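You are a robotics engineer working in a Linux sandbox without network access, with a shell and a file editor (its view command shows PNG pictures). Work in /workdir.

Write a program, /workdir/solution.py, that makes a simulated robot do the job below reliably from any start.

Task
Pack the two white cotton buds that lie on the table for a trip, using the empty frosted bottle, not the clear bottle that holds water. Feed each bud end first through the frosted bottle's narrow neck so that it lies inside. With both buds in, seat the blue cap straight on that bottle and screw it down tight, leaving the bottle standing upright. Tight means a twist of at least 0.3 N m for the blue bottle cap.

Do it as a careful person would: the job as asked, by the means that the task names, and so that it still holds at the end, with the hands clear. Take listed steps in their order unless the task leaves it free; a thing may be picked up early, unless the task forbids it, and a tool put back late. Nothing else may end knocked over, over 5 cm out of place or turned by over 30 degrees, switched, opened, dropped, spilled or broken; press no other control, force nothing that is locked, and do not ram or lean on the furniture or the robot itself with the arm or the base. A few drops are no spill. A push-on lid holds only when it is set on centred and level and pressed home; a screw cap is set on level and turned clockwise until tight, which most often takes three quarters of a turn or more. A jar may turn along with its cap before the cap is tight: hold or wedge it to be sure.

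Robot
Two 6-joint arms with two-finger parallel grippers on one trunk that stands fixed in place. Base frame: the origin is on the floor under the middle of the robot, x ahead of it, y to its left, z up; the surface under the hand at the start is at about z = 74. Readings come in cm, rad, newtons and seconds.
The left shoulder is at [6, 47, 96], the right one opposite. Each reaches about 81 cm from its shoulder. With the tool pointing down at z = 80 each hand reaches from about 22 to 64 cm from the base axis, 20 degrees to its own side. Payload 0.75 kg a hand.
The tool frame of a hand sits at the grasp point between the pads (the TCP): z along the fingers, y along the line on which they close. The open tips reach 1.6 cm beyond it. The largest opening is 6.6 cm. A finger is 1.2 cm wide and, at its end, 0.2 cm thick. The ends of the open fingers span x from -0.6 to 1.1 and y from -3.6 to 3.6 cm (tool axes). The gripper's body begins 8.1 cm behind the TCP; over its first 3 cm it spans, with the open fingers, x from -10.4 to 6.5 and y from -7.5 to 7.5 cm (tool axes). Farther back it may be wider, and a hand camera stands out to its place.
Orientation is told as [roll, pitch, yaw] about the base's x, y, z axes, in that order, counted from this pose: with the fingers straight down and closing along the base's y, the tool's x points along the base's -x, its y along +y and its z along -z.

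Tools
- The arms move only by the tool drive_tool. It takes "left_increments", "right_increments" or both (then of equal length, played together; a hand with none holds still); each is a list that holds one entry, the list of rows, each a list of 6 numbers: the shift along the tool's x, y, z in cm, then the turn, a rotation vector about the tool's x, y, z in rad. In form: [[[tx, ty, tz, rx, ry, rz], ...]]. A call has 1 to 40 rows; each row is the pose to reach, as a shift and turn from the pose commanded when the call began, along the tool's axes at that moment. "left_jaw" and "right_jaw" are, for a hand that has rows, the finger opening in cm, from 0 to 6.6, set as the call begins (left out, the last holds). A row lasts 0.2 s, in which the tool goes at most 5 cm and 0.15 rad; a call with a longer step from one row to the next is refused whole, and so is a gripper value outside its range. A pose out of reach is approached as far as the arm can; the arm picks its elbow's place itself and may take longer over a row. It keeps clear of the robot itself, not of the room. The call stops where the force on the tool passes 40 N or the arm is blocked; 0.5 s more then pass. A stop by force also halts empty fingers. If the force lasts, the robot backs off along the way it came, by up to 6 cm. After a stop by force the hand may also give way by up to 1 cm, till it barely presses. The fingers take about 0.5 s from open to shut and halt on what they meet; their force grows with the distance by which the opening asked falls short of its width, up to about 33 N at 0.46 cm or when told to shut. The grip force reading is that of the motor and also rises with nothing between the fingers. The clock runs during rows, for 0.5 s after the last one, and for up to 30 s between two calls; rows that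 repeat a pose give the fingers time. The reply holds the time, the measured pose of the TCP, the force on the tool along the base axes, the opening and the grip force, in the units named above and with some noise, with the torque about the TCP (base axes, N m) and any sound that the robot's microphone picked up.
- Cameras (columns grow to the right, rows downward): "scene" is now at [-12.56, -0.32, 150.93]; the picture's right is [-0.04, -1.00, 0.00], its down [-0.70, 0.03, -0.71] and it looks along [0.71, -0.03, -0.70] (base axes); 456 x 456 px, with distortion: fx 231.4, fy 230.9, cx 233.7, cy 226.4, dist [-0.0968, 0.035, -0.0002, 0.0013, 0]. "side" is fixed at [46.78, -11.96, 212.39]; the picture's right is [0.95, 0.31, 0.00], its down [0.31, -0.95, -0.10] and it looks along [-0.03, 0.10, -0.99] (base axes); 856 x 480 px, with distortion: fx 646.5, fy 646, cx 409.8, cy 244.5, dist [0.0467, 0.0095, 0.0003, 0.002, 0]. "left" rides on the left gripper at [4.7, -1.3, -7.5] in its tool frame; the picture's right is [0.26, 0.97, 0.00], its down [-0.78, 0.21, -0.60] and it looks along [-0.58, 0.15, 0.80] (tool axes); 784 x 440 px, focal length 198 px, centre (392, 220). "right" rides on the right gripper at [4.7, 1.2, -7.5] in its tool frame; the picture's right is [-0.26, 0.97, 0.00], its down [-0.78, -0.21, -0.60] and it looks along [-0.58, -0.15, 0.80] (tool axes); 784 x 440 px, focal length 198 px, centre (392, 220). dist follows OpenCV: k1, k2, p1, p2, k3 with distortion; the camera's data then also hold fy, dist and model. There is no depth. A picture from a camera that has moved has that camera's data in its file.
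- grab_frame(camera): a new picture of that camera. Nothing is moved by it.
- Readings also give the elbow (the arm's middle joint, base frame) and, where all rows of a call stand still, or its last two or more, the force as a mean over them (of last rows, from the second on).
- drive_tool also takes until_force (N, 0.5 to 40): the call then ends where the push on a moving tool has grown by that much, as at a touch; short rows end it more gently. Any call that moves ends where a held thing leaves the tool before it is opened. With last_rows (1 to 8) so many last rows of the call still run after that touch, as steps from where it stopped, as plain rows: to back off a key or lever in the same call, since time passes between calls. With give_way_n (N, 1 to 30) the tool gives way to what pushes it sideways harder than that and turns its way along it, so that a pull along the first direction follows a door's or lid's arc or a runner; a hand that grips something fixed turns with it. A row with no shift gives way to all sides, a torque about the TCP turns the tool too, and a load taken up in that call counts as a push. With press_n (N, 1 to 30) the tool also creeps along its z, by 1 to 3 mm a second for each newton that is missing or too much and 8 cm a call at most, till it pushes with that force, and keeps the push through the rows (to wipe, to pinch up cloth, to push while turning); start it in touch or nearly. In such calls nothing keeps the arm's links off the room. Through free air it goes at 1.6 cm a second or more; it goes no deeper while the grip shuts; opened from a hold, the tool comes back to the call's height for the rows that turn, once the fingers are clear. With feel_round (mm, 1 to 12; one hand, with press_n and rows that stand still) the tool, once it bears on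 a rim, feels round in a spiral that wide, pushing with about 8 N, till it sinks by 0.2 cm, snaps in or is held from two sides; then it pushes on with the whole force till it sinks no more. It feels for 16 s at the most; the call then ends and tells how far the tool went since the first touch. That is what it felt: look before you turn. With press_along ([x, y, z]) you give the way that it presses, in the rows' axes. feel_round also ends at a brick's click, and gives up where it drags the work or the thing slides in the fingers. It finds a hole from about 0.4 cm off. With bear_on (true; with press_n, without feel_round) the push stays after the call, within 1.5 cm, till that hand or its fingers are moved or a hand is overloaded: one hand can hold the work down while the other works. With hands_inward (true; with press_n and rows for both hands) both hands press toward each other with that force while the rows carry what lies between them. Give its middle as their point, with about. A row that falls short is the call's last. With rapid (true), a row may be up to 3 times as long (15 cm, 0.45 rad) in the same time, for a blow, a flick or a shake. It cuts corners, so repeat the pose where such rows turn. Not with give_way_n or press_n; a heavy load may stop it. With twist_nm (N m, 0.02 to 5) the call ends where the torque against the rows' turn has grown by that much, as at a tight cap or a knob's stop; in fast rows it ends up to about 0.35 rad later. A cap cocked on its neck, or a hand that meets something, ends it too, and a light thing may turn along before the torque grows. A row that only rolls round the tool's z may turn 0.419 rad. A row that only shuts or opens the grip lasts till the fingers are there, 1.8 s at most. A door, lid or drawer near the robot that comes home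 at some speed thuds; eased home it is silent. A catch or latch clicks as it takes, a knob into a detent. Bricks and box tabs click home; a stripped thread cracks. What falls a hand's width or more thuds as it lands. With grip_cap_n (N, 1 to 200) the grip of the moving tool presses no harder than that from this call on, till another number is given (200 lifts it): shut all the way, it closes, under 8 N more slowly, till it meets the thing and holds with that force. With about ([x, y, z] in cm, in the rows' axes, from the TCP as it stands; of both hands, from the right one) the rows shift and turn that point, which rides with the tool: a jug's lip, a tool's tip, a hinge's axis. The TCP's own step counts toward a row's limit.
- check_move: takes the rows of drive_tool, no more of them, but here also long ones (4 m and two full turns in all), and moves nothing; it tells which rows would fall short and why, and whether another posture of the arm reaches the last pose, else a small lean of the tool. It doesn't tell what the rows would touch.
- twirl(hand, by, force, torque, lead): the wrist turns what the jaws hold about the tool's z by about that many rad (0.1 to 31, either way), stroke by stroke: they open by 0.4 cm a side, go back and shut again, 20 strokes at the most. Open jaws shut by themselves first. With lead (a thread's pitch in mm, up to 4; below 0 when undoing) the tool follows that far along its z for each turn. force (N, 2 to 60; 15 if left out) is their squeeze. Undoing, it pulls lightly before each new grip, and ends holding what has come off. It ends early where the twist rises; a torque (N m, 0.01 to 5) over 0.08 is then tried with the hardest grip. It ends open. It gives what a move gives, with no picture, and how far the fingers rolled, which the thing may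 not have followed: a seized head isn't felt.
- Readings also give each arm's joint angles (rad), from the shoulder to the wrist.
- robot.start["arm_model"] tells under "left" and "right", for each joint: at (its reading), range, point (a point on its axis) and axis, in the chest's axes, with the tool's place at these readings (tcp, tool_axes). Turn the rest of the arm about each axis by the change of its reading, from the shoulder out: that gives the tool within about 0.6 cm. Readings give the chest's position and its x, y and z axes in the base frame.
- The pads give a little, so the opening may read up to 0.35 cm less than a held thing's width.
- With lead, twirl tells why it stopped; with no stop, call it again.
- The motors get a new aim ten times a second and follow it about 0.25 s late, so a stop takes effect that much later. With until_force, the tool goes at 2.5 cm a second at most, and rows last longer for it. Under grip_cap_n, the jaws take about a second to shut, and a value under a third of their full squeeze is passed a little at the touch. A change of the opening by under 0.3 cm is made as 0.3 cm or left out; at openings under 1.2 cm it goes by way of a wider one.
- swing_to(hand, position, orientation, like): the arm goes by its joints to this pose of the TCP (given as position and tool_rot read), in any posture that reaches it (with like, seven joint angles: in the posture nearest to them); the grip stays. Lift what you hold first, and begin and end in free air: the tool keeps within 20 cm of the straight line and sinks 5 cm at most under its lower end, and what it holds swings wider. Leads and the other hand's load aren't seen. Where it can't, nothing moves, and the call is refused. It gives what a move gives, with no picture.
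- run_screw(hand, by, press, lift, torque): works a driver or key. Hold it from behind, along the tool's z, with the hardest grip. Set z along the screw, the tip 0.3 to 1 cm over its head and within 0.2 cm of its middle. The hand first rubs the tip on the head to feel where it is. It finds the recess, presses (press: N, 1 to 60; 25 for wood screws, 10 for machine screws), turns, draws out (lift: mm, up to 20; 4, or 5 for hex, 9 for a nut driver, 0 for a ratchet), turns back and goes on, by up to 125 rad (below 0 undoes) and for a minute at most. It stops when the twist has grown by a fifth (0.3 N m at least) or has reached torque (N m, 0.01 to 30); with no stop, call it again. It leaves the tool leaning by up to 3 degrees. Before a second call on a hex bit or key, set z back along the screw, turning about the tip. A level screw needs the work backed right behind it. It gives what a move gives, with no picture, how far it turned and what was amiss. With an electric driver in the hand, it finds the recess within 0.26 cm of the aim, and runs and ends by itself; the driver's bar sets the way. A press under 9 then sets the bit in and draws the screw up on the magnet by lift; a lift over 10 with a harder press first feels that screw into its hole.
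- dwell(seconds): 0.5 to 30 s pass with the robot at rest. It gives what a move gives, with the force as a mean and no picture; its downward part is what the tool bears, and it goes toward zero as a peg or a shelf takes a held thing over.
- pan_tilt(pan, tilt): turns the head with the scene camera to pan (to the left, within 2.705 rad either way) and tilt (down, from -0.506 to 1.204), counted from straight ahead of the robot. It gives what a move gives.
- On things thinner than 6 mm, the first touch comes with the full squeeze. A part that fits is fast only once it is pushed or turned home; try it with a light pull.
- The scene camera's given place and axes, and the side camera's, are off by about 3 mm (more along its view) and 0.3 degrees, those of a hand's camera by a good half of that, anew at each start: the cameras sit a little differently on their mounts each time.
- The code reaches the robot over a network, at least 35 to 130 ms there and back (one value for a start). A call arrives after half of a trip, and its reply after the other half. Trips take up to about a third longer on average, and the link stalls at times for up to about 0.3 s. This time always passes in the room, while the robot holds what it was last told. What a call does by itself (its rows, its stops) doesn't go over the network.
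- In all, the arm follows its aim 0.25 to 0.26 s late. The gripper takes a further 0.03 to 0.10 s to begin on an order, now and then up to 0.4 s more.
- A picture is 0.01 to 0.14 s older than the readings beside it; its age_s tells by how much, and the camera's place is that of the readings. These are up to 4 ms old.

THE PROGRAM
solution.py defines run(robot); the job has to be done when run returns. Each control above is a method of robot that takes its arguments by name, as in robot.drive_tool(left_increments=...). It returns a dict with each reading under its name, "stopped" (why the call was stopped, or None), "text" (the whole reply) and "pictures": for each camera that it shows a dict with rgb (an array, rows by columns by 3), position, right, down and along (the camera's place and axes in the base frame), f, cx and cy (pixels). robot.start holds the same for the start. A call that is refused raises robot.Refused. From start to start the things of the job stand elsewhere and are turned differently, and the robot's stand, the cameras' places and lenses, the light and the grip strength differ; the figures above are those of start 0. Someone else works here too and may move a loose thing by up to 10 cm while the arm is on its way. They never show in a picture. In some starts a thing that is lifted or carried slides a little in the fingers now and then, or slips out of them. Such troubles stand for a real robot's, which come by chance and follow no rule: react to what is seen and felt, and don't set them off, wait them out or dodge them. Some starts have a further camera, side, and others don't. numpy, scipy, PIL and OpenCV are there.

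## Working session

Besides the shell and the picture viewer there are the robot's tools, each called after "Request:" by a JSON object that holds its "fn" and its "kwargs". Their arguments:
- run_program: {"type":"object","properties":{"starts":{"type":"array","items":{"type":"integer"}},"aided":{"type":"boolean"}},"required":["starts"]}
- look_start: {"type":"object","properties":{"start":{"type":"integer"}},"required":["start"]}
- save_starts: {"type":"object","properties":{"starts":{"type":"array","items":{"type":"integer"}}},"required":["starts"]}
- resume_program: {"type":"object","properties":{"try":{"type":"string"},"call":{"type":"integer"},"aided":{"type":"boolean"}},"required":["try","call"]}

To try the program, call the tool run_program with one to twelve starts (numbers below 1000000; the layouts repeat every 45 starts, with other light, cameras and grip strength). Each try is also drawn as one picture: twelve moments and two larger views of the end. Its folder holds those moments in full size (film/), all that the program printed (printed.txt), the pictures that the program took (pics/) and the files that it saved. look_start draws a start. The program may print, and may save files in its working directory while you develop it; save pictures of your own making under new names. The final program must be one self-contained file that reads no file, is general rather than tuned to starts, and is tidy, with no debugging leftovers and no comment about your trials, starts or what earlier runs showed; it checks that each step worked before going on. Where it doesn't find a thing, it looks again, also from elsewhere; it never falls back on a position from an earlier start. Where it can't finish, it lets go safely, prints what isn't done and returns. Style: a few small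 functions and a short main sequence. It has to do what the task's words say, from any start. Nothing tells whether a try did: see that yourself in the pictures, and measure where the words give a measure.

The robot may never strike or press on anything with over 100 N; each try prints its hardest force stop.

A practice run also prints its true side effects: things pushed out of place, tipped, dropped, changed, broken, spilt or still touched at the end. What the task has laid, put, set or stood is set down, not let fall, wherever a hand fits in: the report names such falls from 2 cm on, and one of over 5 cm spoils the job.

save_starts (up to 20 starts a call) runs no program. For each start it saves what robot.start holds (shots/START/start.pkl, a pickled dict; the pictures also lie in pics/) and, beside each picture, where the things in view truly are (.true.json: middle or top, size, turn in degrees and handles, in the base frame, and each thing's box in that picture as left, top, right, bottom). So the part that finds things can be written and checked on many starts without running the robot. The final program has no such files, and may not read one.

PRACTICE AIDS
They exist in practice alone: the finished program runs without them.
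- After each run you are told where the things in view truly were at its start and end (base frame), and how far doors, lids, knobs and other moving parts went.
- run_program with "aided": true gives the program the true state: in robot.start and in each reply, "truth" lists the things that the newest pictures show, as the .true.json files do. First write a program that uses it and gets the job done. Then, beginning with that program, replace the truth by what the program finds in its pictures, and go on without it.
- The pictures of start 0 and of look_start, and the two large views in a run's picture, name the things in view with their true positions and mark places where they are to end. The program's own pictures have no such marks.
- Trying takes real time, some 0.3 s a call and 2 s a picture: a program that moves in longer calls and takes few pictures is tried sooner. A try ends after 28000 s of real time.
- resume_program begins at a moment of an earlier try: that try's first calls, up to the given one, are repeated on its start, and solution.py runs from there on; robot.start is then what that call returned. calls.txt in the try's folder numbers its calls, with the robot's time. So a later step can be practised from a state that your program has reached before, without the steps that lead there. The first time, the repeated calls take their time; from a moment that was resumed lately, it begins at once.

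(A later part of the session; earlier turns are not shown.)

```bash
cd /workdir && sed -n 420,800p solution.py
```

```text
        if self.height < TRAVEL - 4:
            self.line(self.above(self.pose), 2.5)

    def travel(self, goal, jaw=None):
        """Go up, across at a safe height, and down to the goal."""
        self.rise()
        self.line(self.above(goal))
        self.line(goal, 2.0, jaw)

    def look(self):
        """A picture from the hand's camera, with its true pose and the fingers masked."""
        self.link.call("dwell", seconds=0.5)
        view = self.link.picture(self.name)
        view.read, view.joints, view.tool = view.pose, self.joints, self.pose
        view.pose = self.camera_pose(view.read, view.joints, self.error)
        for side in (1, -1):
            points = carry(view.tool, finger_points(self.opening, side))
            for i in range(0, len(points) - 4, 4):
                view.hide(points[i:i + 8])
        return view

    def polar(self, azimuth, radius, height, pitch=0.0, spin=0.0, skew=0.0):
        """A pose given from the arm's own shoulder; the same numbers suit both arms."""
        place = self.shoulder + radius * heading(self.side * azimuth)
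        return aim([*place[:2], TABLE + height], self.side * (azimuth + skew), pitch, self.side * spin)

    def park(self):
        """Go to the arm's own side, out of the other's way and of the head's view."""
        rest = self.polar(0.0, 28, 38)
        if gap(self.pose, rest)[0] > 4:
            self.rise()
            if self.pose[2, 2] > -0.7:
                self.line(rest)
            self.swing(rest)


# ---------------------------------------------------------------- calibration by the table's grain

def texture(view, grid, step, fine, wide):
    """The table's grain from above, band-passed and of even contrast, and where it is seen."""
    pixels, rays = view.project(grid), grid - view.eye
    seen = lookup(cv2.erode(view.wood * view.open, np.ones((5, 5), np.uint8), borderValue=0), pixels) > 0.99
    seen = (seen & (length(rays[..., :2]) < -1.5 * rays[..., 2])).astype(np.float32)

    def mean(image, size):
        return blur(image * seen, size / step) / (blur(seen, size / step) + 1e-4)

    grain = lookup(view.grain, pixels)
    band = mean(grain, fine) - mean(grain, wide)
    return band * seen / np.sqrt(mean(band * band, 2 * wide) + 1e-5), seen * (blur(seen, fine / step) > 0.9)


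def rough_match(view, reference, step=0.4, margin=16):
    """The change of a camera's pose that roughly lays its picture on the reference."""
    grid, height, trials = table_grid(step), view.eye[2] - TABLE, []
    known, known_seen = (np.pad(a, margin) for a in texture(reference, grid, step, 0.45, 2.0))
    for yaw, (x, y) in itertools.product(np.arange(-4, 5) * 0.04, [(0, 0), (.07, 0), (-.07, 0), (0, .07), (0, -.07)]):
        change = np.array([height * y, -height * x, 0, x, y, yaw])
        band, seen = texture(view.moved(change), grid, step, 0.45, 2.0)
        overlap = cv2.matchTemplate(known_seen, seen, cv2.TM_CCORR).clip(0)
        score = cv2.matchTemplate(known * known_seen, band * seen, cv2.TM_CCORR) / np.sqrt(overlap + 200)
        change[:2] += (np.array(np.unravel_index(score.argmax(), score.shape)) - margin) * step
        trials.append((score.max(), change))
    return max(trials, key=lambda trial: trial[0])[1]


def grain_equations(views, step, fine, wide):
    """Normal equations for the pose changes that make all pictures agree on the grain."""
    grid = table_grid(step)
    bands, weights = map(np.array, zip(*(texture(v, grid, step, fine, wide) for v in views)))
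    misfit = (bands - (bands * weights).sum(0) / (weights.sum(0) + 1e-6)) ** 2 * weights
    weights = weights / (1 + np.array([blur(m, wide / step) for m in misfit]) / 0.2)
    total = weights.sum(0) + 1e-6
    common = (bands * weights).sum(0) / total
    used = ndimage.binary_erosion((weights > 0).sum(0) >= 2)
    slope = np.stack(np.gradient(common, step), -1)[used]
    normal, right, weighted, agreement = np.zeros((6 * len(views),) * 2), [], [], []
    for i, (view, band, weight) in enumerate(zip(views, bands[:, used], weights[:, used])):
        rays = grid[used] - view.eye
        shift = np.c_[slope, -(slope * rays[:, :2]).sum(1) / rays[:, 2]]
        jacobian = np.c_[shift, np.cross(rays, shift)]
        weighted.append(jacobian * weight[:, None])
        normal[6 * i:6 * i + 6, 6 * i:6 * i + 6] = jacobian.T @ weighted[-1]
        right.append(weighted[-1].T @ (band - common[used]))
        others = (common[used] * total[used] - band * weight) / (total[used] - weight + 1e-6) * (weight > 0)
        agreement.append(band @ others / (length(band * (weight > 0)) * length(others) + 1e-6))
    weighted, scale = np.hstack(weighted), (step / fine) ** 2 / 3.6
    return scale * (normal - weighted.T @ (weighted / total[used, None])), scale * np.concatenate(right), agreement


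def align(reference, views):
    """The views at their true poses, reference first, with each one's spread and agreement."""
    changes = np.array([np.zeros(6)] + [rough_match(v, reference) for v in views])
    spread = np.array([[0.003, 0.003, 0.3, 0.005, 0.005, 1e-4]] + [[3, 3, 3, 0.2, 0.2, 0.2]] * len(views))
    prior, views = np.diag(spread.ravel() ** -2), [reference] + views
    for level in [(0.4, 0.6, 2.5)] * 7 + [(0.4, 0.4, 1.6)] * 7 + [(0.25, 0.25, 1.0)] * 8:
        normal, right, agreement = grain_equations([v.moved(c) for v, c in zip(views, changes)], *level)
        changes += np.linalg.solve(normal + prior, right - prior @ changes.ravel()).reshape(-1, 6)
    spread = np.sqrt(np.diag(np.linalg.inv(normal + prior))).reshape(-1, 6)
    return [v.moved(c) for v, c in zip(views, changes)], spread, np.array(agreement)


def fit_errors(arm, views, spread):
    """Set the arm's errors so that they explain the cameras' true poses; gives the misfit in cm."""
    usual = np.r_[np.radians([1, 0.5, 0.4, 3, 3, 3.5]), 1, 1, 0.6, [0.18] * 3, [0.004] * 3]
    spread = np.hypot(spread, [0.03] * 3 + [0.001] * 3)

    def misfit(error):
        poses = [arm.camera_pose(v.read, v.joints, error) for v in views]
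        return np.array([[*(p[:3, 3] - v.eye), *turn_of(p @ np.linalg.inv(v.pose))] for p, v in zip(poses, views)])

    for loss in ("linear", "soft_l1"):
        arm.error = least_squares(lambda e: np.r_[(misfit(e) / spread).ravel(), e / usual], arm.error,
                                  x_scale=usual, loss=loss, f_scale=2.5).x
    return np.median(length(misfit(arm.error)[:, :3]))


# ---------------------------------------------------------------- finding things

def outline(shape, eye):
    """The points of an upright round thing that lie on its outline from eye, and their normals."""
    knots, radii = np.array(shape, float).T
    heights = np.union1d(knots, np.arange(knots[0], knots[-1], 0.4))
    radii = np.interp(heights, knots, radii)
    normals = np.tile(heading(np.linspace(0, 2 * np.pi, 90, endpoint=False)), (len(heights), 1, 1))
    points = normals * radii[:, None, None] + heights[:, None, None] * UP
    rays = points - eye
    passing = eye[:2] + rays[..., None, :2] * ((heights - eye[2]) / (rays[..., 2:] - 1e-9))[..., None]
    depth = (radii - length(passing)).max(-1)
    on_it = (depth < 0.004) | ((depth < 0.05) & (depth <= np.roll(depth, 1, 1)) & (depth <= np.roll(depth, -1, 1)))
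    return points[on_it], normals[on_it]


def outline_scores(view, image, shape, places, full):
    """How well the image shows the shape's outline, for each place where it may stand."""
    rays = view.eye - places
    rings, scores = np.round(np.log(length(rays[:, :2]) + 8) / 0.05), np.zeros(len(places))
    for ring in np.unique(rings):
        chosen = rings == ring
        eye = np.array([length(rays[chosen, :2]).mean(), 0, rays[chosen, 2].mean()])
        points, normals = outline(shape, eye)
        few = np.linspace(0, len(points) - 1, 70).astype(int)
        turns = turn(bearing(rays[chosen])[:, None] * UP)
        width = max(0.55, 1.6 * length(eye) / view.focal[0])
        inner, outer = (view.project(places[chosen, None] + (points + w * normals)[few] @ turns.transpose(0, 2, 1))
                        for w in (-width, width))
        seen = lookup(view.open, inner) * lookup(view.open, outer)
        contrast = np.clip((lookup(image, inner) - lookup(image, outer)) / full, -1, 1)
        scores[chosen] = (contrast * seen).sum(1) / np.maximum(seen.sum(1), 0.6 * len(few))
    return scores


def edges(view, image, shape, frame, reach, least):
    """Where the image falls off along the normals of the shape's outline, within reach cm."""
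    points, normals = outline(shape, carry(np.linalg.inv(frame), view.eye))
    middle = view.project(carry(frame, points))
    along = view.project(carry(frame, points + 0.02 * np.cross(UP, normals))) - middle
    across = along[:, ::-1] * [1, -1] / (length(along)[:, None] + 1e-9)
    across *= np.sign(((view.project(carry(frame, points + 0.02 * normals)) - middle) * across).sum(1))[:, None]
    span = max(3.0, reach / view.pixel_size(frame[:3, 3] + points.mean(0)))
    offsets = np.arange(-span - 2, span + 2, 0.25)
    pixels = middle[:, None] + offsets[:, None] * across[:, None]
    profile = ndimage.gaussian_filter1d(lookup(image, pixels), 3, axis=1)
    fall = (profile[:, :-12] - profile[:, 12:]) * (ndimage.minimum_filter1d(lookup(view.open, pixels), 13)[:, 6:-6] > 0.99)
    best, strength = fall.argmax(1), fall.max(1)
    peak = np.clip(fall - 0.7 * strength[:, None], 0, None) * (abs(np.arange(fall.shape[1]) - best[:, None]) < 10)
    offset = peak @ offsets[6:-6] / (peak.sum(1) + 1e-9)
    good = (strength > least) & (best > 1) & (best < fall.shape[1] - 2)
    return points[good], (middle + offset[:, None] * across)[good], across[good], len(points)


def fit_outline(view, image, shape, frame, free, least, reaches=(0.9, 0.4, 0.2)):
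    """Fit a round thing's pose to its edges; free lists which of its shifts and turns may change.

    Gives the pose and the share of the outline that was found where it should be."""
    def changed(values):
        change = np.zeros(6)
        change[free] = values[:-1]
        return frame @ pose(change[:3], turn(change[3:] / 10))

    def misfit(values):
        return ((view.project(carry(changed(values), points)) - pixels) * across).sum(1) + values[-1]

    for reach in reaches:
        points, pixels, across, sought = edges(view, image, shape, frame, reach, least)
        if len(points) < 8:
            return frame, 0.0
        values = np.zeros(len(free) + 1)
        for scale in (2.0, 0.6):
            values = least_squares(lambda v: np.r_[misfit(v), 0.3 * v[:-1], 2 * v[-1]], values,
                                   loss="cauchy", f_scale=scale).x
        share = (abs(misfit(values)) < 1.0).sum() / sought
        frame = changed(values)
    return frame, share


def peaks(scores, size, least, most):
    """The indices of the highest local maxima of an array, best first."""
    tops = np.argwhere((scores == ndimage.maximum_filter(scores, size)) & (scores > least))
    return sorted(map(tuple, tops), key=lambda index: -scores[index])[:most]


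def around(point, radius):
    return AREA if point is None else (point[0] - radius, point[0] + radius, point[1] - radius, point[1] + radius)


def find_round(view, image, shape, near, full, least):
    """Places on the table where the shape's outline shows, best first, and last the expected one."""
    grid = table_grid(0.6, around(near, 13))
    scores = outline_scores(view, image, shape, grid.reshape(-1, 3), full).reshape(grid.shape[:2])
    return [grid[index] for index in peaks(scores, 7, least, 3)] + ([] if near is None else [near])


def find_bottle(view, near=None):
    """Where the frosted bottle stands, or None. Its size and its milky wall tell it from the others."""
    for place in find_round(view, view.pale, BOTTLE, near, 0.25, 0.5):
        frame, share = fit_outline(view, view.pale, BOTTLE, pose(place), [0, 1], 0.1)
        wall = carry(frame, [[x, y, z] for x in (-1, 1) for y in (-1, 1) for z in range(1, 12)])
        seen = view.sample(view.open, wall) > 0.99
        milky = seen.any() and np.percentile(view.sample(view.pale, wall)[seen], 20) > 0.5
        expected = near is not None and length(frame[:3, 3] - near) < 1.5
        if (milky and share > 0.4) or (expected and share > 0.3):
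            return frame[:3, 3]
    return None


def find_cap(view, near=None):
    """The pose of the blue cap on the table, or None. Its colour tells it from the white one; from near by, its size."""
    for place in find_round(view, view.blue, CAP, near, 0.7, 0.4):
        frame, share = fit_outline(view, view.blue, CAP, pose(place), [0, 1], 0.2)
        body = carry(frame, list(itertools.product((-0.8, 0, 0.8), (-0.8, 0, 0.8), (0.3, 0.8, 1.3))))
        blue, close = np.percentile(view.sample(view.blue, body), 75) > 0.05, length(place - view.eye) < 21
        if (blue and share > 0.4) or (close and share > 0.55):
            return frame
    return None


def find_cap_on(view, bottle):
    """The height of the lower edge of a cap on the bottle and whether it sits straight; None for a bare neck."""
    patch = bottle + [[x, y, 0] for x in (-0.6, 0, 0.6) for y in (-0.6, 0, 0.6)]
    top, wall = (np.median(view.sample(view.blue, patch + z * UP)) for z in (RIM + 0.3, 11))
    frame, share = fit_outline(view, view.blue, CAP, pose(bottle + (RIM - 1.1) * UP), [2], 0.1, (0.6, 0.3))
    return (frame[2, 3] - TABLE, share > 0.6) if top - wall > 0.22 else None


def ridge_scores(image, valid, step, width, angle):
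    """How much each place looks like the middle of a bright rod of a bud's length at this angle."""
    margin, (rows, columns) = int(7 / step), image.shape
    image, valid = np.pad(image, margin), np.pad(valid, margin)

    def box(source, along, across, size):
        offsets = (np.linspace(-size / 2, size / 2, 9) + along)[:, None] * heading(angle)[:2]
        offsets = np.round((offsets + across * heading(angle + np.pi / 2)[:2]) / step).astype(int) + margin
        return sum(source[i:i + rows, j:j + columns] for i, j in offsets) / 9

    def ridge(along, size):
        return box(image, along, 0, size) - np.maximum(*(box(image, along, w, size) for w in (-width, width)))

    body = np.min([ridge(along, 1.7) for along in (-2.55, -0.85, 0.85, 2.55)], 0)
    beyond = np.maximum(ridge(-5.4, 1.5), ridge(5.4, 1.5)).clip(0)
    beside = np.minimum(*(box(valid, 0, w, 7) for w in (-width - 0.5, width + 0.5)))
    return (body - 0.7 * beyond) * (beside > 0.55)


def trace_rod(view, image, middle, along, across, size):
    """The middle, direction and length of a bright rod that lies near the given one, in the same plane."""
    s = np.arange(-size / 2 - 1.8, size / 2 + 1.8, 0.05)
    t = np.arange(-1, 1.001, 0.05) * max(0.6, 3 * view.pixel_size(middle))
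    for _ in range(3):
        strip = view.sample(image, middle + s[:, None, None] * along + t[:, None] * across)
        strip = ndimage.gaussian_filter1d(strip, 2, axis=0)
        ridge = (strip - np.maximum(strip[:, :4].mean(1), strip[:, -4:].mean(1))[:, None]).clip(0)
        strength = ridge.max(1)
        inside = np.flatnonzero(strength > 0.45 * np.median(strength[abs(s) < size / 2]))
        runs = np.split(inside, np.flatnonzero(np.diff(inside) > 8) + 1)
        run = max(runs, key=len)
        if len(run) < 20:
            break
        weight = (ridge - 0.4 * strength[:, None]).clip(0)[run]
        slope, offset = np.polyfit(s[run], weight @ t / (weight.sum(1) + 1e-9), 1, w=np.sqrt(strength[run]))
        centre = s[run[[0, -1]]].mean()
        middle = middle + centre * along + (offset + slope * centre) * across
        along, across = (along + slope * across) / np.hypot(1, slope), (across - slope * along) / np.hypot(1, slope)
    return middle, along, 0.05 * len(run)


def find_buds(view, near=None, radius=13, least=0.24):
    """The poses of the cotton buds on the table, clearest first, with x along them.

    In a coarse picture a bud may be faint, or broken into pieces."""
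    step = 0.15
    grid, angles = table_grid(step, around(near, radius + 4), BUD_AXIS), np.arange(48) * np.pi / 48
    seen, width = view.sample(view.open, grid), max(0.7, 2.2 * view.pixel_size(grid.mean((0, 1))))
    image, wood = blur(view.sample(view.white, grid) * seen, 0.8), view.sample(view.wood, grid)
    scores = np.array([ridge_scores(image, np.maximum(wood, 0.7 - seen), step, width, a) for a in angles])
    best, whole, broken, buds = scores.max(0), [], [], []
    for index in peaks(best, 15, 0.15, 6):
        angle = angles[scores[:, index[0], index[1]].argmax()]
        middle, along, size = trace_rod(view, view.white, grid[index], heading(angle), heading(angle + np.pi / 2), BUD_LENGTH)
        coarse = view.pixel_size(middle) > 0.25
        if abs(size - BUD_LENGTH) < 1.0 and (coarse or best[index] > least):
            whole.append((middle, along))
        elif coarse and size < BUD_LENGTH and best[index] > 0.19:
            broken.append((grid[index], along))
    for middle, along in whole + broken:
        if all(length(middle - bud[:3, 3]) > 2.5 for bud in buds):
            buds.append(pose(middle, turn(bearing(along) * UP)))
    return buds


def thin_changes(view, before):
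    """How strongly each pixel shows something thin that was not in the picture before."""
    change = (128 + (view.rgb.astype(int) - before.rgb) // 2).astype(np.uint8)
    return blur(length(change.astype(np.float32) - cv2.medianBlur(change, 15)), 0.7) / 30


def find_held_bud(view, image, tool, along, axis, play):
    """The free end and the direction, in the tool's frame, of the bud in the fingers.

    The bud is sought up to play rad from along, turned about the given axis of the tool."""
    across = np.cross(np.eye(3)[axis], along)
    across /= length(across)
    angle, offset = (a.reshape(-1, 1) for a in np.meshgrid(np.arange(-play, play, 0.015), np.arange(-2, 2, 0.03) * play))
    ways, sides = np.cos(angle) * along + np.sin(angle) * across, np.cos(angle) * across - np.sin(angle) * along
    lines = (PINCH + offset * across)[:, None] + np.linspace(1.4, 4.0, 20)[:, None] * ways[:, None]
    on, left, right = (view.sample(image, carry(tool, lines + w * sides[:, None])) for w in (0, -0.45, 0.45))
    scores = np.percentile(on - np.maximum(left, right), 25, axis=1)
    best = scores.argmax()
    middle, way, size = trace_rod(view, image, carry(tool, lines[best, 13]),
                                  tool[:3, :3] @ ways[best], tool[:3, :3] @ sides[best], 4.6)
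    if scores[best] < 0.12 or size < 2.0:
        raise Trouble("the bud is not seen in the fingers")
    return carry(np.linalg.inv(tool), middle + way * size / 2), way @ tool[:3, :3]


def find_held_cap(view, depth):
    """The middle of the held cap's lower edge, which lies depth beyond the TCP, in the tool's frame.

    A cap that does not show clearly is taken to lie on the fingers' axis."""
    usual = view.tool @ pose([0, 0, depth], DOWN)
    frame, share = max((fit_outline(view, view.tint, CAP, usual @ pose([x, 0, 0]), [0, 1], 0.04, (0.4, 0.2, 0.1))
                        for x in (-0.4, 0, 0.4)), key=lambda fit: fit[1])
    return carry(np.linalg.inv(view.tool), (frame if share > 0.3 else usual)[:3, 3])


def find_bottle_below(view, near):
    """Where the bottle stands, from its bright outline as seen from straight above."""
    places = table_grid(0.3, around(near, 2.0)).reshape(-1, 3)
    start = places[outline_scores(view, view.white, BOTTLE, places, 0.25).argmax()]
    frame, share = fit_outline(view, view.white, BOTTLE, pose(start), [0, 1], 0.1, (0.5, 0.3, 0.2))
    if share < 0.5:
        raise Trouble("the bottle is not seen under the hand")
    return frame[:3, 3]


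def find_neck(view, bottle, cap):
    """The same place, from the arc of the neck's blue ring that shows beside the cap held just over it."""
    middle = carry(view.tool, cap)
    view.hide(middle + outline([(z, r + 0.08) for z, r in CAP], view.eye - middle)[0])
    frame, share = fit_outline(view, view.tint, RING, pose(bottle), [0, 1], 0.03, (0.35, 0.2, 0.1))
    return frame[:3, 3] if share > 0.2 else bottle


# ---------------------------------------------------------------- looking about

# Hand poses for pictures of the table: azimuth, radius, height, pitch, spin, skew.
CALIBRATION_SPOTS = [(0.5, 40, 26), (0.9, 50, 26, 0, 1.2), (0.9, 52, 26, 0, -1.5), (0.8, 62, 28, 0.7, 2.8),
                     (0.9, 60, 30, 0.8, 1.5, 0.4), (0.35, 33, 26, 0, -1.0)]
SEARCH_SPOTS = [(0.2, 36, 28), (0.8, 36, 28), (0.9, 51, 27), (0.6, 64, 29, 0.7, 2.8)]


class Cell:
    """The two arms and the head, with what is known of the job so far."""

    def __init__(self, robot):
        self.link = Link(robot)
        self.left, self.right = self.arms = self.link.arms
        self.head = None        # the true pose of the head's camera
        self.bottle = None      # where the bottle was last seen
        self.home = None        # where it stood before it was carried
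        self.tried = []         # the places at which a bud has been reached for
```

```bash
cd /workdir && sed -n 800,1110p solution.py
```

```text
        self.tried = []         # the places at which a bud has been reached for
        self.capped = False     # whether the cap may be on the bottle
        self.holding = {}       # for a hand that holds something: the pose at which to set it down

    def other(self, arm):
        return self.left if arm is self.right else self.right

    def park(self):
        for arm in self.arms:
            arm.park()

    def overview(self):
        view = self.link.picture("scene")
        view.pose = self.head
        for arm in self.arms:
            view.hide_balls(*arm.balls(arm.pose))
        return view

    def views(self):
        """Pictures of the table: from the head first, then from several places with each hand."""
        self.park()
        yield self.overview()
        for arm in self.arms:
            for spot in SEARCH_SPOTS:
                arm.swing(arm.polar(*spot))
                yield arm.look()
            arm.park()

    def search(self, finder, name):
        for view in self.views():
            found = finder(view)
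            if found is not None:
                self.park()
                return found
        self.tried.clear()
        raise Trouble(f"{name} was not found")

    def without_bottle(self, view):
        view.hide(self.bottle + outline([(z, r + 0.5) for z, r in BOTTLE], view.eye - self.bottle)[0])
        return view


def calibrate(cell):
    """Find the errors of both arms' readings from pictures of the table."""
    cell.park()
    cell.link.call("pan_tilt", pan=0.0, tilt=0.85)
    overview, views = cell.link.picture("scene"), []
    for arm in cell.arms:
        for spot in CALIBRATION_SPOTS:
            arm.swing(arm.polar(*spot))
            views.append(arm.look())
        arm.park()
    views, spread, agreement = align(overview, views)
    cell.head = views[0].pose
    for arm, own in zip(cell.arms, np.arange(1, len(views)).reshape(2, -1)):
        own = own[agreement[own] > 0.55]
        if len(own) < 4 or fit_errors(arm, [views[i] for i in own], spread[own]) > 0.3:
            raise Trouble(f"the {arm.name} arm could not be calibrated")


def locate_bottle(cell):
    cell.bottle = cell.search(find_bottle, "the frosted bottle")


def see_bottle(cell, view, within=np.inf):
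    place = find_bottle(view, cell.bottle)
    if place is None or length(place - cell.bottle) > within:
        raise Trouble("the bottle is not seen where it stood")
    cell.bottle = place
    return place


def watch_bottle(cell, arm):
    """Bring a hand's camera near the bottle and measure where it stands; gives the picture."""
    for _ in range(3):
        back = -heading(arm.toward(cell.bottle))
        spots = [arm.facing(cell.bottle + (RIM + 9) * UP + far * back, pitch)
                 for far in (9, 13, 17, 21, 25) for pitch in (0.25, 0.5, 0.75)]
        arm.line(next(filter(arm.reaches, spots), spots[-1]))
        view, expected = arm.look(), cell.bottle
        if length(see_bottle(cell, view) - expected) < 3:
            return view
    raise Trouble("the bottle does not stay in its place")


def check_bottle(cell):
    """Make sure from the head that the bottle has not been moved."""
    view, places = cell.overview(), table_grid(0.6, around(cell.bottle, 2.7)).reshape(-1, 3)
    scores = outline_scores(view, view.pale, BOTTLE, places, 0.25)
    if scores[length(places - cell.bottle) < 1.0].max() < max(0.3, 0.85 * scores.max()):
        raise Trouble("the bottle has been moved")


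def free_places(cell, views, start, things):
    """Places on the table, each with the free room round it and the least room on the way there from start."""
    step, area = 0.5, (18, 80, -40, 32)
    grid, views = table_grid(step, area), [cell.without_bottle(view) for view in views]
    seen, wood = (np.array([v.sample(getattr(v, name), grid) > 0.5 for v in views]) for name in ("open", "wood"))
    free = seen.any(0) & ~(seen & ~wood).any(0) | (length(grid - start) < 4.5)
    for thing in things:
        free &= length((grid - thing)[..., :2]) > 2.5
    places = grid[grid[..., 0] > 25]
    ways = (np.linspace(start, places, 30)[..., :2] - area[::2]) / step
    room = ndimage.map_coordinates(ndimage.distance_transform_edt(free) * step, np.moveaxis(ways, -1, 0), order=1)
    return places, room[-1], room.min(0)


# ---------------------------------------------------------------- grasping and carrying

HOVER = pose([0, 0, -6.5])               # from a grasp to where the hand looks at the thing


def reachable(grasps):
    """Of (cost, arm, pose) grasps, the cheapest few that are in reach."""
    usable = (g for g in sorted(grasps, key=lambda g: g[0]) if g[1].reaches(g[2]) and g[1].reaches(g[1].above(g[2])))
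    return list(itertools.islice(usable, 40))


def clearance(arm, tool, bottle):
    """How near the arm comes to the bottle at a pose."""
    middles, radii = arm.balls(tool)
    on_axis = bottle + np.clip(middles[:, 2:] - TABLE, 0, RIM - 3) * UP
    return (length(middles - on_axis) - radii - 3).min()


def best_grasp(cell, grasps):
    """The arm and the pose of the best grasp on the way to which the wrist is calm and the bottle is clear, or None."""
    rated = []
    for cost, arm, tool in grasps:
        way = arm.path(arm.above(tool @ HOVER), tool @ HOVER, 4) + [tool] + arm.path(tool, arm.above(tool), 4)
        room, q = min(clearance(arm, step, cell.bottle) for step in way), arm.solve(tool)
        whirl = abs(np.diff([arm.solve(step) for step in way], axis=0)).max()
        far_side = carry(tool, HAND_BALLS[:, :3])[:, 0].max()
        if room > 1.0 and whirl < 0.6:
            cost += lack(room, 4) + 8 * lack(q[2], 1.0) + 0.1 * abs(q[5]) + 0.5 * lack(62, far_side)
            rated.append((cost, arm, tool))
    return min(rated, key=lambda grasp: grasp[0])[1:] if rated else None


def hover(cell, thing, grasps, finder):
    """Bring a hand over a thing, following it with the hand's camera; gives the arm, its grasp and the thing."""
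    for _ in range(3):
        best = best_grasp(cell, grasps(cell, thing))
        if best is None:
            raise Trouble("no hand gets at the thing to pick")
        arm, tool = best
        cell.other(arm).park()
        arm.travel(tool @ HOVER, OPEN)
        planned, thing = thing, finder(arm.look(), thing[:3, 3])
        if thing is None:
            raise Trouble("the thing to pick is not where it was seen")
        if thing[:3, 0] @ planned[:3, 0] < 0:
            thing = thing @ pose(axes=turn(np.pi * UP))
        tool = thing @ np.linalg.inv(planned) @ tool
        far, angle = gap(planned, thing)
        if far < 2.0 and angle < 0.3 and arm.reaches(tool):
            return arm, tool, thing
    raise Trouble("the hand could not be brought over the thing to pick")


def release(cell, arm, jaw=OPEN):
    """Open a hand and take it clear, drawing it back first if it is at the bottle."""
    arm.grip(jaw)
    cell.holding.pop(arm, None)
    back = 0 if cell.bottle is None else lack(length((arm.pose[:3, 3] - cell.bottle)[:2]), 6.5)
    if back > 0.5 and arm.height < RIM + 5:
        arm.line(arm.pose @ pose([0, 0, -back]), 1.0)
    arm.park()


def side_grip(arm, place, dip, back=0.0):
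    """The pose that holds a bottle at this place from the side, keeping the hand off the robot's stand."""
    yaw = max(arm.side * arm.toward(place), np.arccos(np.clip((place[0] - 23.5) / 14, 0, 1)))
    return aim(place + BODY_GRIP * UP, arm.side * yaw, LEVEL - dip) @ pose([0, 0, -back])


def grip_bottle(cell, arm, dip):
    """Move in on the bottle's body from the side, with the fingers dipping below level, and shut them on it."""
    arm.travel(side_grip(arm, cell.bottle, dip, 6.5), OPEN)
    for back in (5.0, 0.0):
        arm.go(side_grip(arm, cell.bottle, dip, back), 0.7, 0.2)
        check_bottle(cell)
    opening = arm.grip(0, 9, grip_cap_n=18)
    if opening < 5.0:
        raise Trouble("the fingers did not shut on the bottle")


def move_bottle(cell, things, rate):
    """Carry the bottle, just over the table, to the free place to which rate gives the least cost."""
    arm = cell.right if 38 < cell.right.distance(cell.bottle) < 75 else cell.left
    views = [cell.overview(), watch_bottle(cell, arm)]
    places, room, way = free_places(cell, views, cell.bottle, things)
    beyond = lack(18, abs(arm.distance(places) - 56.5))
    best = (rate(places) + 10 * lack(room, 4.5) + 0.5 * lack(way, 4) + 100 * beyond).argmin()
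    lift = (1.6 if way[best] > 3.7 else 3.8) * UP
    dip = 0.25 + 0.04 * lack(min(cell.bottle[0], places[best, 0]), 31)      # more near the robot's stand
    grip_bottle(cell, arm, dip)
    if cell.home is None:
        cell.home = cell.bottle
    start = cell.holding[arm] = arm.pose
    end = shifted(side_grip(arm, places[best], dip), (arm.height - BODY_GRIP) * UP)
    arm.line(shifted(start, lift), 0.5)
    arm.line(shifted(end, lift), 1.2)
    cell.holding[arm], cell.bottle = end, places[best]
    arm.line(shifted(end, -0.15 * UP), 0.4)
    release(cell, arm)
    see_bottle(cell, cell.overview())


def out_of_reach(cell, places, margin=0.0):
    """How far a bottle there is from where the right hand gets over it and both hands get to it level."""
    return (lack(6 - margin, abs(cell.right.distance(places) - 48)) + lack(places[..., 0], 33 + margin)
            + lack(12 - margin, abs(cell.left.distance(places) - 62.5)))


def make_room(cell, thing, grasps):
    """Move the bottle if the hands cannot work on it, or if it is in the way of grasping the thing."""
    def rate(places):
        far = length(places - cell.bottle)
        return (100 * out_of_reach(cell, places, 1.0) + 0.05 * far + 3 * lack(far, 4)
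                + 3 * lack(length(places - things[0]), 12) + sum(0.3 * lack(length(places - t), 16) for t in things))

    if grasps and (out_of_reach(cell, cell.bottle) or best_grasp(cell, grasps) is None):
        view = cell.without_bottle(cell.overview())
        things = [t[:3, 3] for t in [thing, find_cap(view)] + find_buds(view) if t is not None]
        move_bottle(cell, things, rate)


def return_bottle(cell):
    """Put the bottle back if it has been carried far."""
    locate_bottle(cell)
    if length(cell.bottle - cell.home) > 15:
        move_bottle(cell, [], lambda places: length(places - cell.home))


# ---------------------------------------------------------------- the buds

def bud_grasps(cell, bud):
    """Pinches near either end of the bud. For a far bud the hand leans, and stands askew: shutting turns the bud."""
    grasps = []
    for way, lean, skew in itertools.product((bud[:3, 0], -bud[:3, 0]), (0, 0.2, 0.35, 0.5, 0.6, 0.7, 0.77),
                                             0.2 * np.arange(-5, 6)):
        tool = aim(bud[:3, 3] - 1.8 * way, bearing(way) + skew, lean, np.pi) @ pose(-PINCH)
        cost = 6 * lean + 30 * lack(0.6, lean) + 6 * abs(skew)
        if tool[0, 2] > -0.2:       # else the hand would hang low over the things behind the bud
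            grasps += [(cost + 0.02 * arm.distance(bud[:3, 3]), arm, tool) for arm in cell.arms]
    return reachable(grasps)


def next_bud(cell, view, near=None, radius=13):
    """The clearest bud in the picture that has not been reached for twice in vain, or None."""
    buds = find_buds(cell.without_bottle(view), near, radius)
    return next((bud for bud in buds if sum(length(bud[:3, 3] - place) < 2 for place in cell.tried) < 2), None)


def touch_table(arm, tool):
    """Lower the fingertips until the table holds them back, and rest them on it."""
    for _ in range(5):
        goal = shifted(tool, (min(arm.pose[2, 3] - tool[2, 3], 0.6) - 0.35) * UP)
        arm.line(goal, 0.3)
        if arm.pose[2, 3] - goal[2, 3] > 0.18:
            break
    arm.relax()


def pinch(arm, tool, bud, jaws):
    """Come down astride the bud and set these openings in turn, with the fingertips on the table."""
    arm.line(shifted(tool, 1.5 * UP), 1.0, 2.2 + 4 * abs(tool[:3, 1] @ bud[:3, 0]))
    arm.settle(shifted(tool, 1.5 * UP), 0.12)
    for jaw in jaws:
        touch_table(arm, tool)
        arm.grip(jaw, 8, grip_cap_n=PINCH_FORCE)


def pick_bud(cell, bud):
    """Pinch a bud off the table; gives the arm, and the bud's free end and direction in its tool frame."""
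    def nearest(view, near):
        buds = find_buds(cell.without_bottle(view), near, least=0.15)
        return min(buds, key=lambda found: length(found[:3, 3] - near), default=None)

    arm, tool, bud = hover(cell, bud, bud_grasps, nearest)
    if abs(tool[:3, 1] @ bud[:3, 0]) > 0.48:        # too much askew to hold well: only turn the bud at first
        pinch(arm, tool, bud, (0.6, 2.2))
        arm, tool, bud = hover(cell, bud, bud_grasps, nearest)
    pinch(arm, tool, bud, (0.9, 0))
    if not 0.15 < arm.opening < 0.7:
        raise Trouble("the fingers did not shut on the bud")
    cell.holding[arm] = shifted(arm.pose, 0.1 * UP)
    along = np.cross(tool[2, :3], [0, 1, 0])
    along /= length(along)
    arm.line(arm.above(tool, 5), 0.7)
    view = arm.look()
    tip, _ = find_held_bud(view, view.white, view.tool, along, 2, 0.1)
    return arm, PINCH + along * ((tip - PINCH) @ along), along


def over_neck(cell, arm, tip, along, height):
    """The pose that holds the bud upright with its free end so high over the middle of the neck."""
    pitch = LEVEL - max(np.arctan2(along[2], along[0]), -0.1)
    return arm.facing(cell.bottle + (RIM + height) * UP, pitch) @ pose(-tip)


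def aim_bud(cell, arm, tip, along):
    """Bring the bud's end over the neck, guided by the other hand's camera; gives the bud's direction."""
    watcher = cell.other(arm)
    arm.travel(shifted(over_neck(cell, arm, tip, along, 3.0), -6 * heading(arm.toward(cell.bottle))))
    before = watch_bottle(cell, watcher)
    for _ in range(4):
        arm.go(over_neck(cell, arm, tip, along, 2.5), 1.0, 0.15)
        view, free = watcher.look(), length(tip - PINCH)
        see_bottle(cell, view, 1.0)
```

```bash
cd /workdir && sed -n 1110,1370p solution.py
```

```text
        see_bottle(cell, view, 1.0)
        end, along = find_held_bud(view, thin_changes(view, before), arm.pose, along, 1, 0.7)
        tip = end + along * lack(length(end - PINCH), free)
        miss, way = carry(arm.pose, tip) - cell.bottle, arm.pose[:3, :3] @ along
        if length(miss[:2]) < 0.45 and way[2] < -0.97:
            return way
    raise Trouble("the bud could not be brought over the neck")


def feed_bud(cell, bud):
    """Pick the bud up, lower it end first into the neck and let it slide in."""
    make_room(cell, bud, bud_grasps(cell, bud))
    cell.tried.append(bud[:3, 3])
    arm, tip, along = pick_bud(cell, bud)
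    way = aim_bud(cell, arm, tip, along)
    try:
        arm.line(shifted(arm.pose, (carry(arm.pose, PINCH)[2] - TABLE - RIM - 1.8) * way), 0.6)
    except Trouble:
        if arm.opening > 0.15:      # else the bud has slid down by itself; check_table looks for one beside
            raise
    see_bottle(cell, cell.other(arm).look(), 0.6)
    arm.grip(2.0)
    del cell.holding[arm]
    cell.other(arm).park()
    arm.park()


def pack_bud(cell):
    locate_bottle(cell)
    feed_bud(cell, cell.search(lambda view: next_bud(cell, view), "a cotton bud"))


def check_table(cell):
    """Make sure from two sides that no bud lies round the bottle, and pack one that does."""
    locate_bottle(cell)
    views = [cell.overview(), watch_bottle(cell, cell.right)]
    cell.park()
    strays = [bud for bud in (next_bud(cell, view, cell.bottle, 22) for view in views) if bud is not None]
    if strays:
        feed_bud(cell, strays[0])
        check_table(cell)


# ---------------------------------------------------------------- the cap

SEAT_SPIN = -2.1                        # the hand's spin as the cap is set on: far back, for a long first stroke


def cap_grasps(cell, cap):
    """The right hand's grasps from straight above and, as a second choice, leaning ones to fetch the cap with."""
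    place, right = cap[:3, 3], cell.right
    upright = [(0, right, right.facing(place + CAP_GRIP * UP, 0, spin)) for spin in np.arange(-7, 8) * 0.39]
    leaning = [(6 + 10 * lean, arm, arm.facing(place + 1.1 * UP, lean) @ pose([-0.2, 0, -1.0]))
               for arm in cell.arms for lean in (0.15, 0.3, 0.5, 0.7)]
    return reachable(upright + leaning)


def pick_cap(cell, cap):
    arm, tool, cap = hover(cell, cap, cap_grasps, find_cap)
    arm.go(tool @ pose([0, 0, -2.5]), 1.0, 0.12)
    again = find_cap(arm.look(), cap[:3, 3])
    if again is None or gap(cap, again)[0] > 0.7:
        raise Trouble("the cap has been moved")
    arm.go(tool, 0.5, 0.08)
    opening = arm.grip(0, 9, grip_cap_n=200)
    if abs(opening - 3.4) > 0.4:
        raise Trouble("the fingers did not shut on the cap")
    cell.holding[arm] = tool
    arm.line(arm.above(tool, 6), 0.8)
    return arm


def bring_nearer(cell, arm, cap, view):
    """Set the held cap down at a free place where the right hand gets straight over it."""
    places, room, _ = free_places(cell, [view], cap, [])
    cost = (0.05 * length(places - cap) + 10 * lack(room, 4) + lack(length(places - cell.bottle), 18)
            + 3 * lack(54, cell.right.distance(places)) + 3 * lack(arm.distance(cap), arm.distance(places)))
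    for place in places[np.argsort(cost)[:2000:10]]:
        tool = pose(place, turn((arm.toward(place) - arm.toward(cap)) * UP)) @ pose(-cap) @ cell.holding[arm]
        if best_grasp(cell, reachable([(0, arm, tool)])):
            cell.holding[arm] = tool
            break
    set_down(cell, arm)


def set_down(cell, arm):
    """Set what a hand holds on the table and let go of it."""
    tool = cell.holding[arm]
    if tool[2, 2] > -0.6:
        arm.line(shifted(tool, (arm.pose[2, 3] - tool[2, 3]) * UP), 1.2)
    else:
        arm.travel(shifted(tool, 2 * UP))
    arm.line(tool, 0.4)
    arm.relax()
    release(cell, arm, min(arm.opening + 2, OPEN))


def take_cap(cell):
    """Get the cap into the right hand, level; one that lies badly for that is brought nearer first."""
    for _ in range(3):
        cap = cell.search(find_cap, "the blue cap")
        make_room(cell, cap, cap_grasps(cell, cap))
        view = cell.overview()
        arm = pick_cap(cell, cap)
        if cell.holding[arm][2, 2] < -0.999:
            return
        bring_nearer(cell, arm, cap[:3, 3], view)
    raise Trouble("the cap could not be brought into reach")


def over_bottle(cell, height, cap=(0, 0, CAP_GRIP)):
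    """The right hand's pose with the lower edge of the cap at this height, on the bottle's axis."""
    return cell.right.facing(cell.bottle + height * UP, 0, SEAT_SPIN) @ pose(np.negative(cap))


def hold_bottle(cell):
    """Hold the bottle down on the table with the left hand, while the right one waits near by."""
    left, right = cell.arms
    right.rise()
    right.line(right.above(shifted(over_bottle(cell, RIM), -15 * heading(right.toward(cell.bottle)))))
    watch_bottle(cell, left)
    grip_bottle(cell, left, 0.12)
    left.line(shifted(left.pose, -0.4 * UP), 0.2)


def feel_cap(cell):
    """Rest the cap on the rim, well off centre, and lift it; gives how far it hangs beyond the TCP."""
    arm = cell.right
    arm.line(over_bottle(cell, RIM + 1.4) @ pose([0, 1.0, 0]), 1.0)
    arm.nudge(rows=14, press_n=3)
    depth = arm.height - RIM
    arm.back_off(6.5)
    if not -0.6 < depth - CAP_GRIP < 1.1:
        raise Trouble("the cap does not hang in the fingers as it should")
    return depth


def lower_cap(arm, rim):
    """Lower the cap onto the neck, circling gently while it rests on the rim; tells whether it went on."""
    seat = shifted(rim, -0.5 * UP)
    arm.line(seat, 0.15)
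    for radius in (0.15, 0.3, 0.45, 0.6):
        if arm.pose[2, 3] < seat[2, 3] + 0.22:
            break
        arm.follow([shifted(seat, radius * heading(angle)) for angle in np.linspace(0, 2 * np.pi, 14)] + [seat])
    arm.nudge(roll=-0.6, rows=15, press_n=5)
    return arm.pose[2, 3] < rim[2, 3] - 0.5


def seat_cap(cell):
    """Centre the cap over the neck by the hand's camera and set it on."""
    arm, cell.capped = cell.right, True
    for _ in range(3):
        arm.line(over_bottle(cell, RIM + 4) @ pose([-4.7, -1.2, 0]), 2.0)
        view = arm.look()
        cell.bottle = find_bottle_below(view, cell.bottle)
        cap = find_held_cap(view, feel_cap(cell))
        arm.line(over_bottle(cell, RIM + 1.5, cap), 1.0)
        for _ in range(2):
            arm.go(over_bottle(cell, RIM + 0.6, cap), 0.3, 0.06)
            cell.bottle = find_neck(arm.look(), cell.bottle, cap)
        if lower_cap(arm, over_bottle(cell, RIM, cap)):
            del cell.holding[arm]
            return
        arm.back_off(6.5)
    raise Trouble("the cap did not go onto the neck")


def stroke(arm):
    """Turn the cap clockwise as far as the wrist goes, by small steps once it resists; tells whether it is tight."""
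    while arm.joints[5] < 2.4:
        room, twists = 2.5 - arm.joints[5], []
        if not arm.nudge(roll=room, rows=int(np.clip(room / 0.13, 2, 40)), press_n=4, twist_nm=0.3)["stopped"]:
            break
        while arm.joints[5] < 2.85 and len(twists) < 40 and (len(twists) < 6 or max(twists[-4:]) > 0.2):
            arm.nudge(roll=0.03, rows=2)
            twists.append(arm.reading("wrist_torque")[2])
            if twists[-1] > TIGHT + 0.18 or sum(twist > TIGHT for twist in twists) >= 6:
                return True
        if len(twists) == 40:
            break
    return False


def screw_cap(arm):
    """Screw the cap down, stroke by stroke, and let go of it."""
    for _ in range(4):
        arm.nudge(jaw=0, grip_cap_n=200)
        if abs(arm.opening - 3.4) > 0.4:
            raise Trouble("the fingers did not shut on the cap")
        tight = stroke(arm)
        arm.nudge(roll=-0.03 * tight, rows=2)
        arm.nudge(jaw=5.6)
        if tight:
            arm.nudge(ahead=-4, jaw=OPEN)
            return
        arm.nudge(roll=-3.0, rows=12)
    raise Trouble("the cap did not come up tight")


def close_bottle(cell):
    """Seat the cap, unless it is on already, and screw it tight while the left hand holds the bottle."""
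    left, right = cell.arms
    locate_bottle(cell)
    sitting = find_cap_on(watch_bottle(cell, right), cell.bottle) if cell.capped else None
    if sitting is None:
        take_cap(cell)
        hold_bottle(cell)
        seat_cap(cell)
    else:
        hold_bottle(cell)
        right.travel(over_bottle(cell, RIM + 2), OPEN)
        right.go(over_bottle(cell, sitting[0] + 0.15), 0.5, 0.12)
    screw_cap(right)
    right.park()
    release(cell, left)
    sitting = find_cap_on(watch_bottle(cell, right), cell.bottle)
    right.park()
    if sitting is None or not sitting[1] or sitting[0] > RIM - 0.8:
        raise Trouble("the cap does not sit straight and fully down")


# ---------------------------------------------------------------- the job

STEPS = [(calibrate, "calibrating the arms"), (pack_bud, "packing the first bud"),
         (pack_bud, "packing the second bud"), (check_table, "checking that no bud is left out"),
         (close_bottle, "screwing the cap on")]


def let_go(cell):
    """Set down what the hands hold, open them and take them clear."""
    for arm in (cell.right, cell.left):
        if arm not in cell.holding or arm.opening < 0.15:
            release(cell, arm)
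        elif cell.holding[arm][2, 2] < -0.6:
            arm.rise()
    for arm in list(cell.holding):
        set_down(cell, arm)


def attempt(cell, step, tries):
    """Do a step, starting it afresh with empty hands when it goes wrong; tells whether it worked."""
    for _ in range(tries):
        try:
            step(cell)
            return True
        except (Trouble, ArithmeticError, LookupError, ValueError, cv2.error) as trouble:
            print(trouble)
            if step is not let_go and not attempt(cell, let_go, 4):
                break
    return False


def run(robot):
    cell = Cell(robot)
    undone = [name for _, name in itertools.dropwhile(lambda step: attempt(cell, step[0], 10), STEPS)]
    if cell.home is not None and not attempt(cell, return_bottle, 4):
        undone.append("putting the bottle back")
    print("Not done: " + ", ".join(undone) if undone else "Both buds are in the bottle and the cap is tight.")
```

```bash
cd /workdir && python - <<'E'
import ast,re,collections
s=open('solution.py').read(); t=ast.parse(s)
names=collections.Counter(re.findall(r'[A-Za-z_][A-Za-z_0-9]*',s))
for n in ast.walk(t):
    if isinstance(n,(ast.FunctionDef,ast.ClassDef)) and names[n.name]<2: print('unused def',n.name)
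    if isinstance(n,ast.FunctionDef):
        loads={x.id for x in ast.walk(n) if isinstance(x,ast.Name) and isinstance(x.ctx,ast.Load)}
        stores={x.id for x in ast.walk(n) if isinstance(x,ast.Name) and isinstance(x.ctx,ast.Store)}
        args={a.arg for a in n.args.args}
        u=(stores|args)-loads-{'_','self'}
        if u: print(n.name,u)
for n in t.body:
    if isinstance(n,ast.Assign):
        for x in ast.walk(n.targets[0]):
            if isinstance(x,ast.Name) and names[x.id]<2: print('unused const',x.id)
print(max(len(l) for l in s.splitlines()), [w for w in ('open(','truth','DBG','log(','imwrite','pickle') if w in s])
E
ls runs | sed 's/.*start//' | sort -n | uniq | tr '\n' ' '; cp solution.py dev/final_026.py
```

```text
unused const CAP_HEIGHT
126 ['log(']
0 1 2 4 6 7 8 10 12 15 16 19 20 21 24 25 27 29 30 31 32 33 34 35 36 37 38 39 40 41 42 44 45 46 47 49 54 56 61 64 65 66 70 72 75 77 85 87 88 89 90 91 92 93 95 97 99 100 101 103 104 106 107 108 110 111 112 113 115 116 117 118 132 133 139 141 143 147 151 154 159 168 171 175 180 181 182 183 187 193 200 201 202 203 204 205 206 207 208 209 210 211 212 213 214 215 216 217 218 219 222 252 
```

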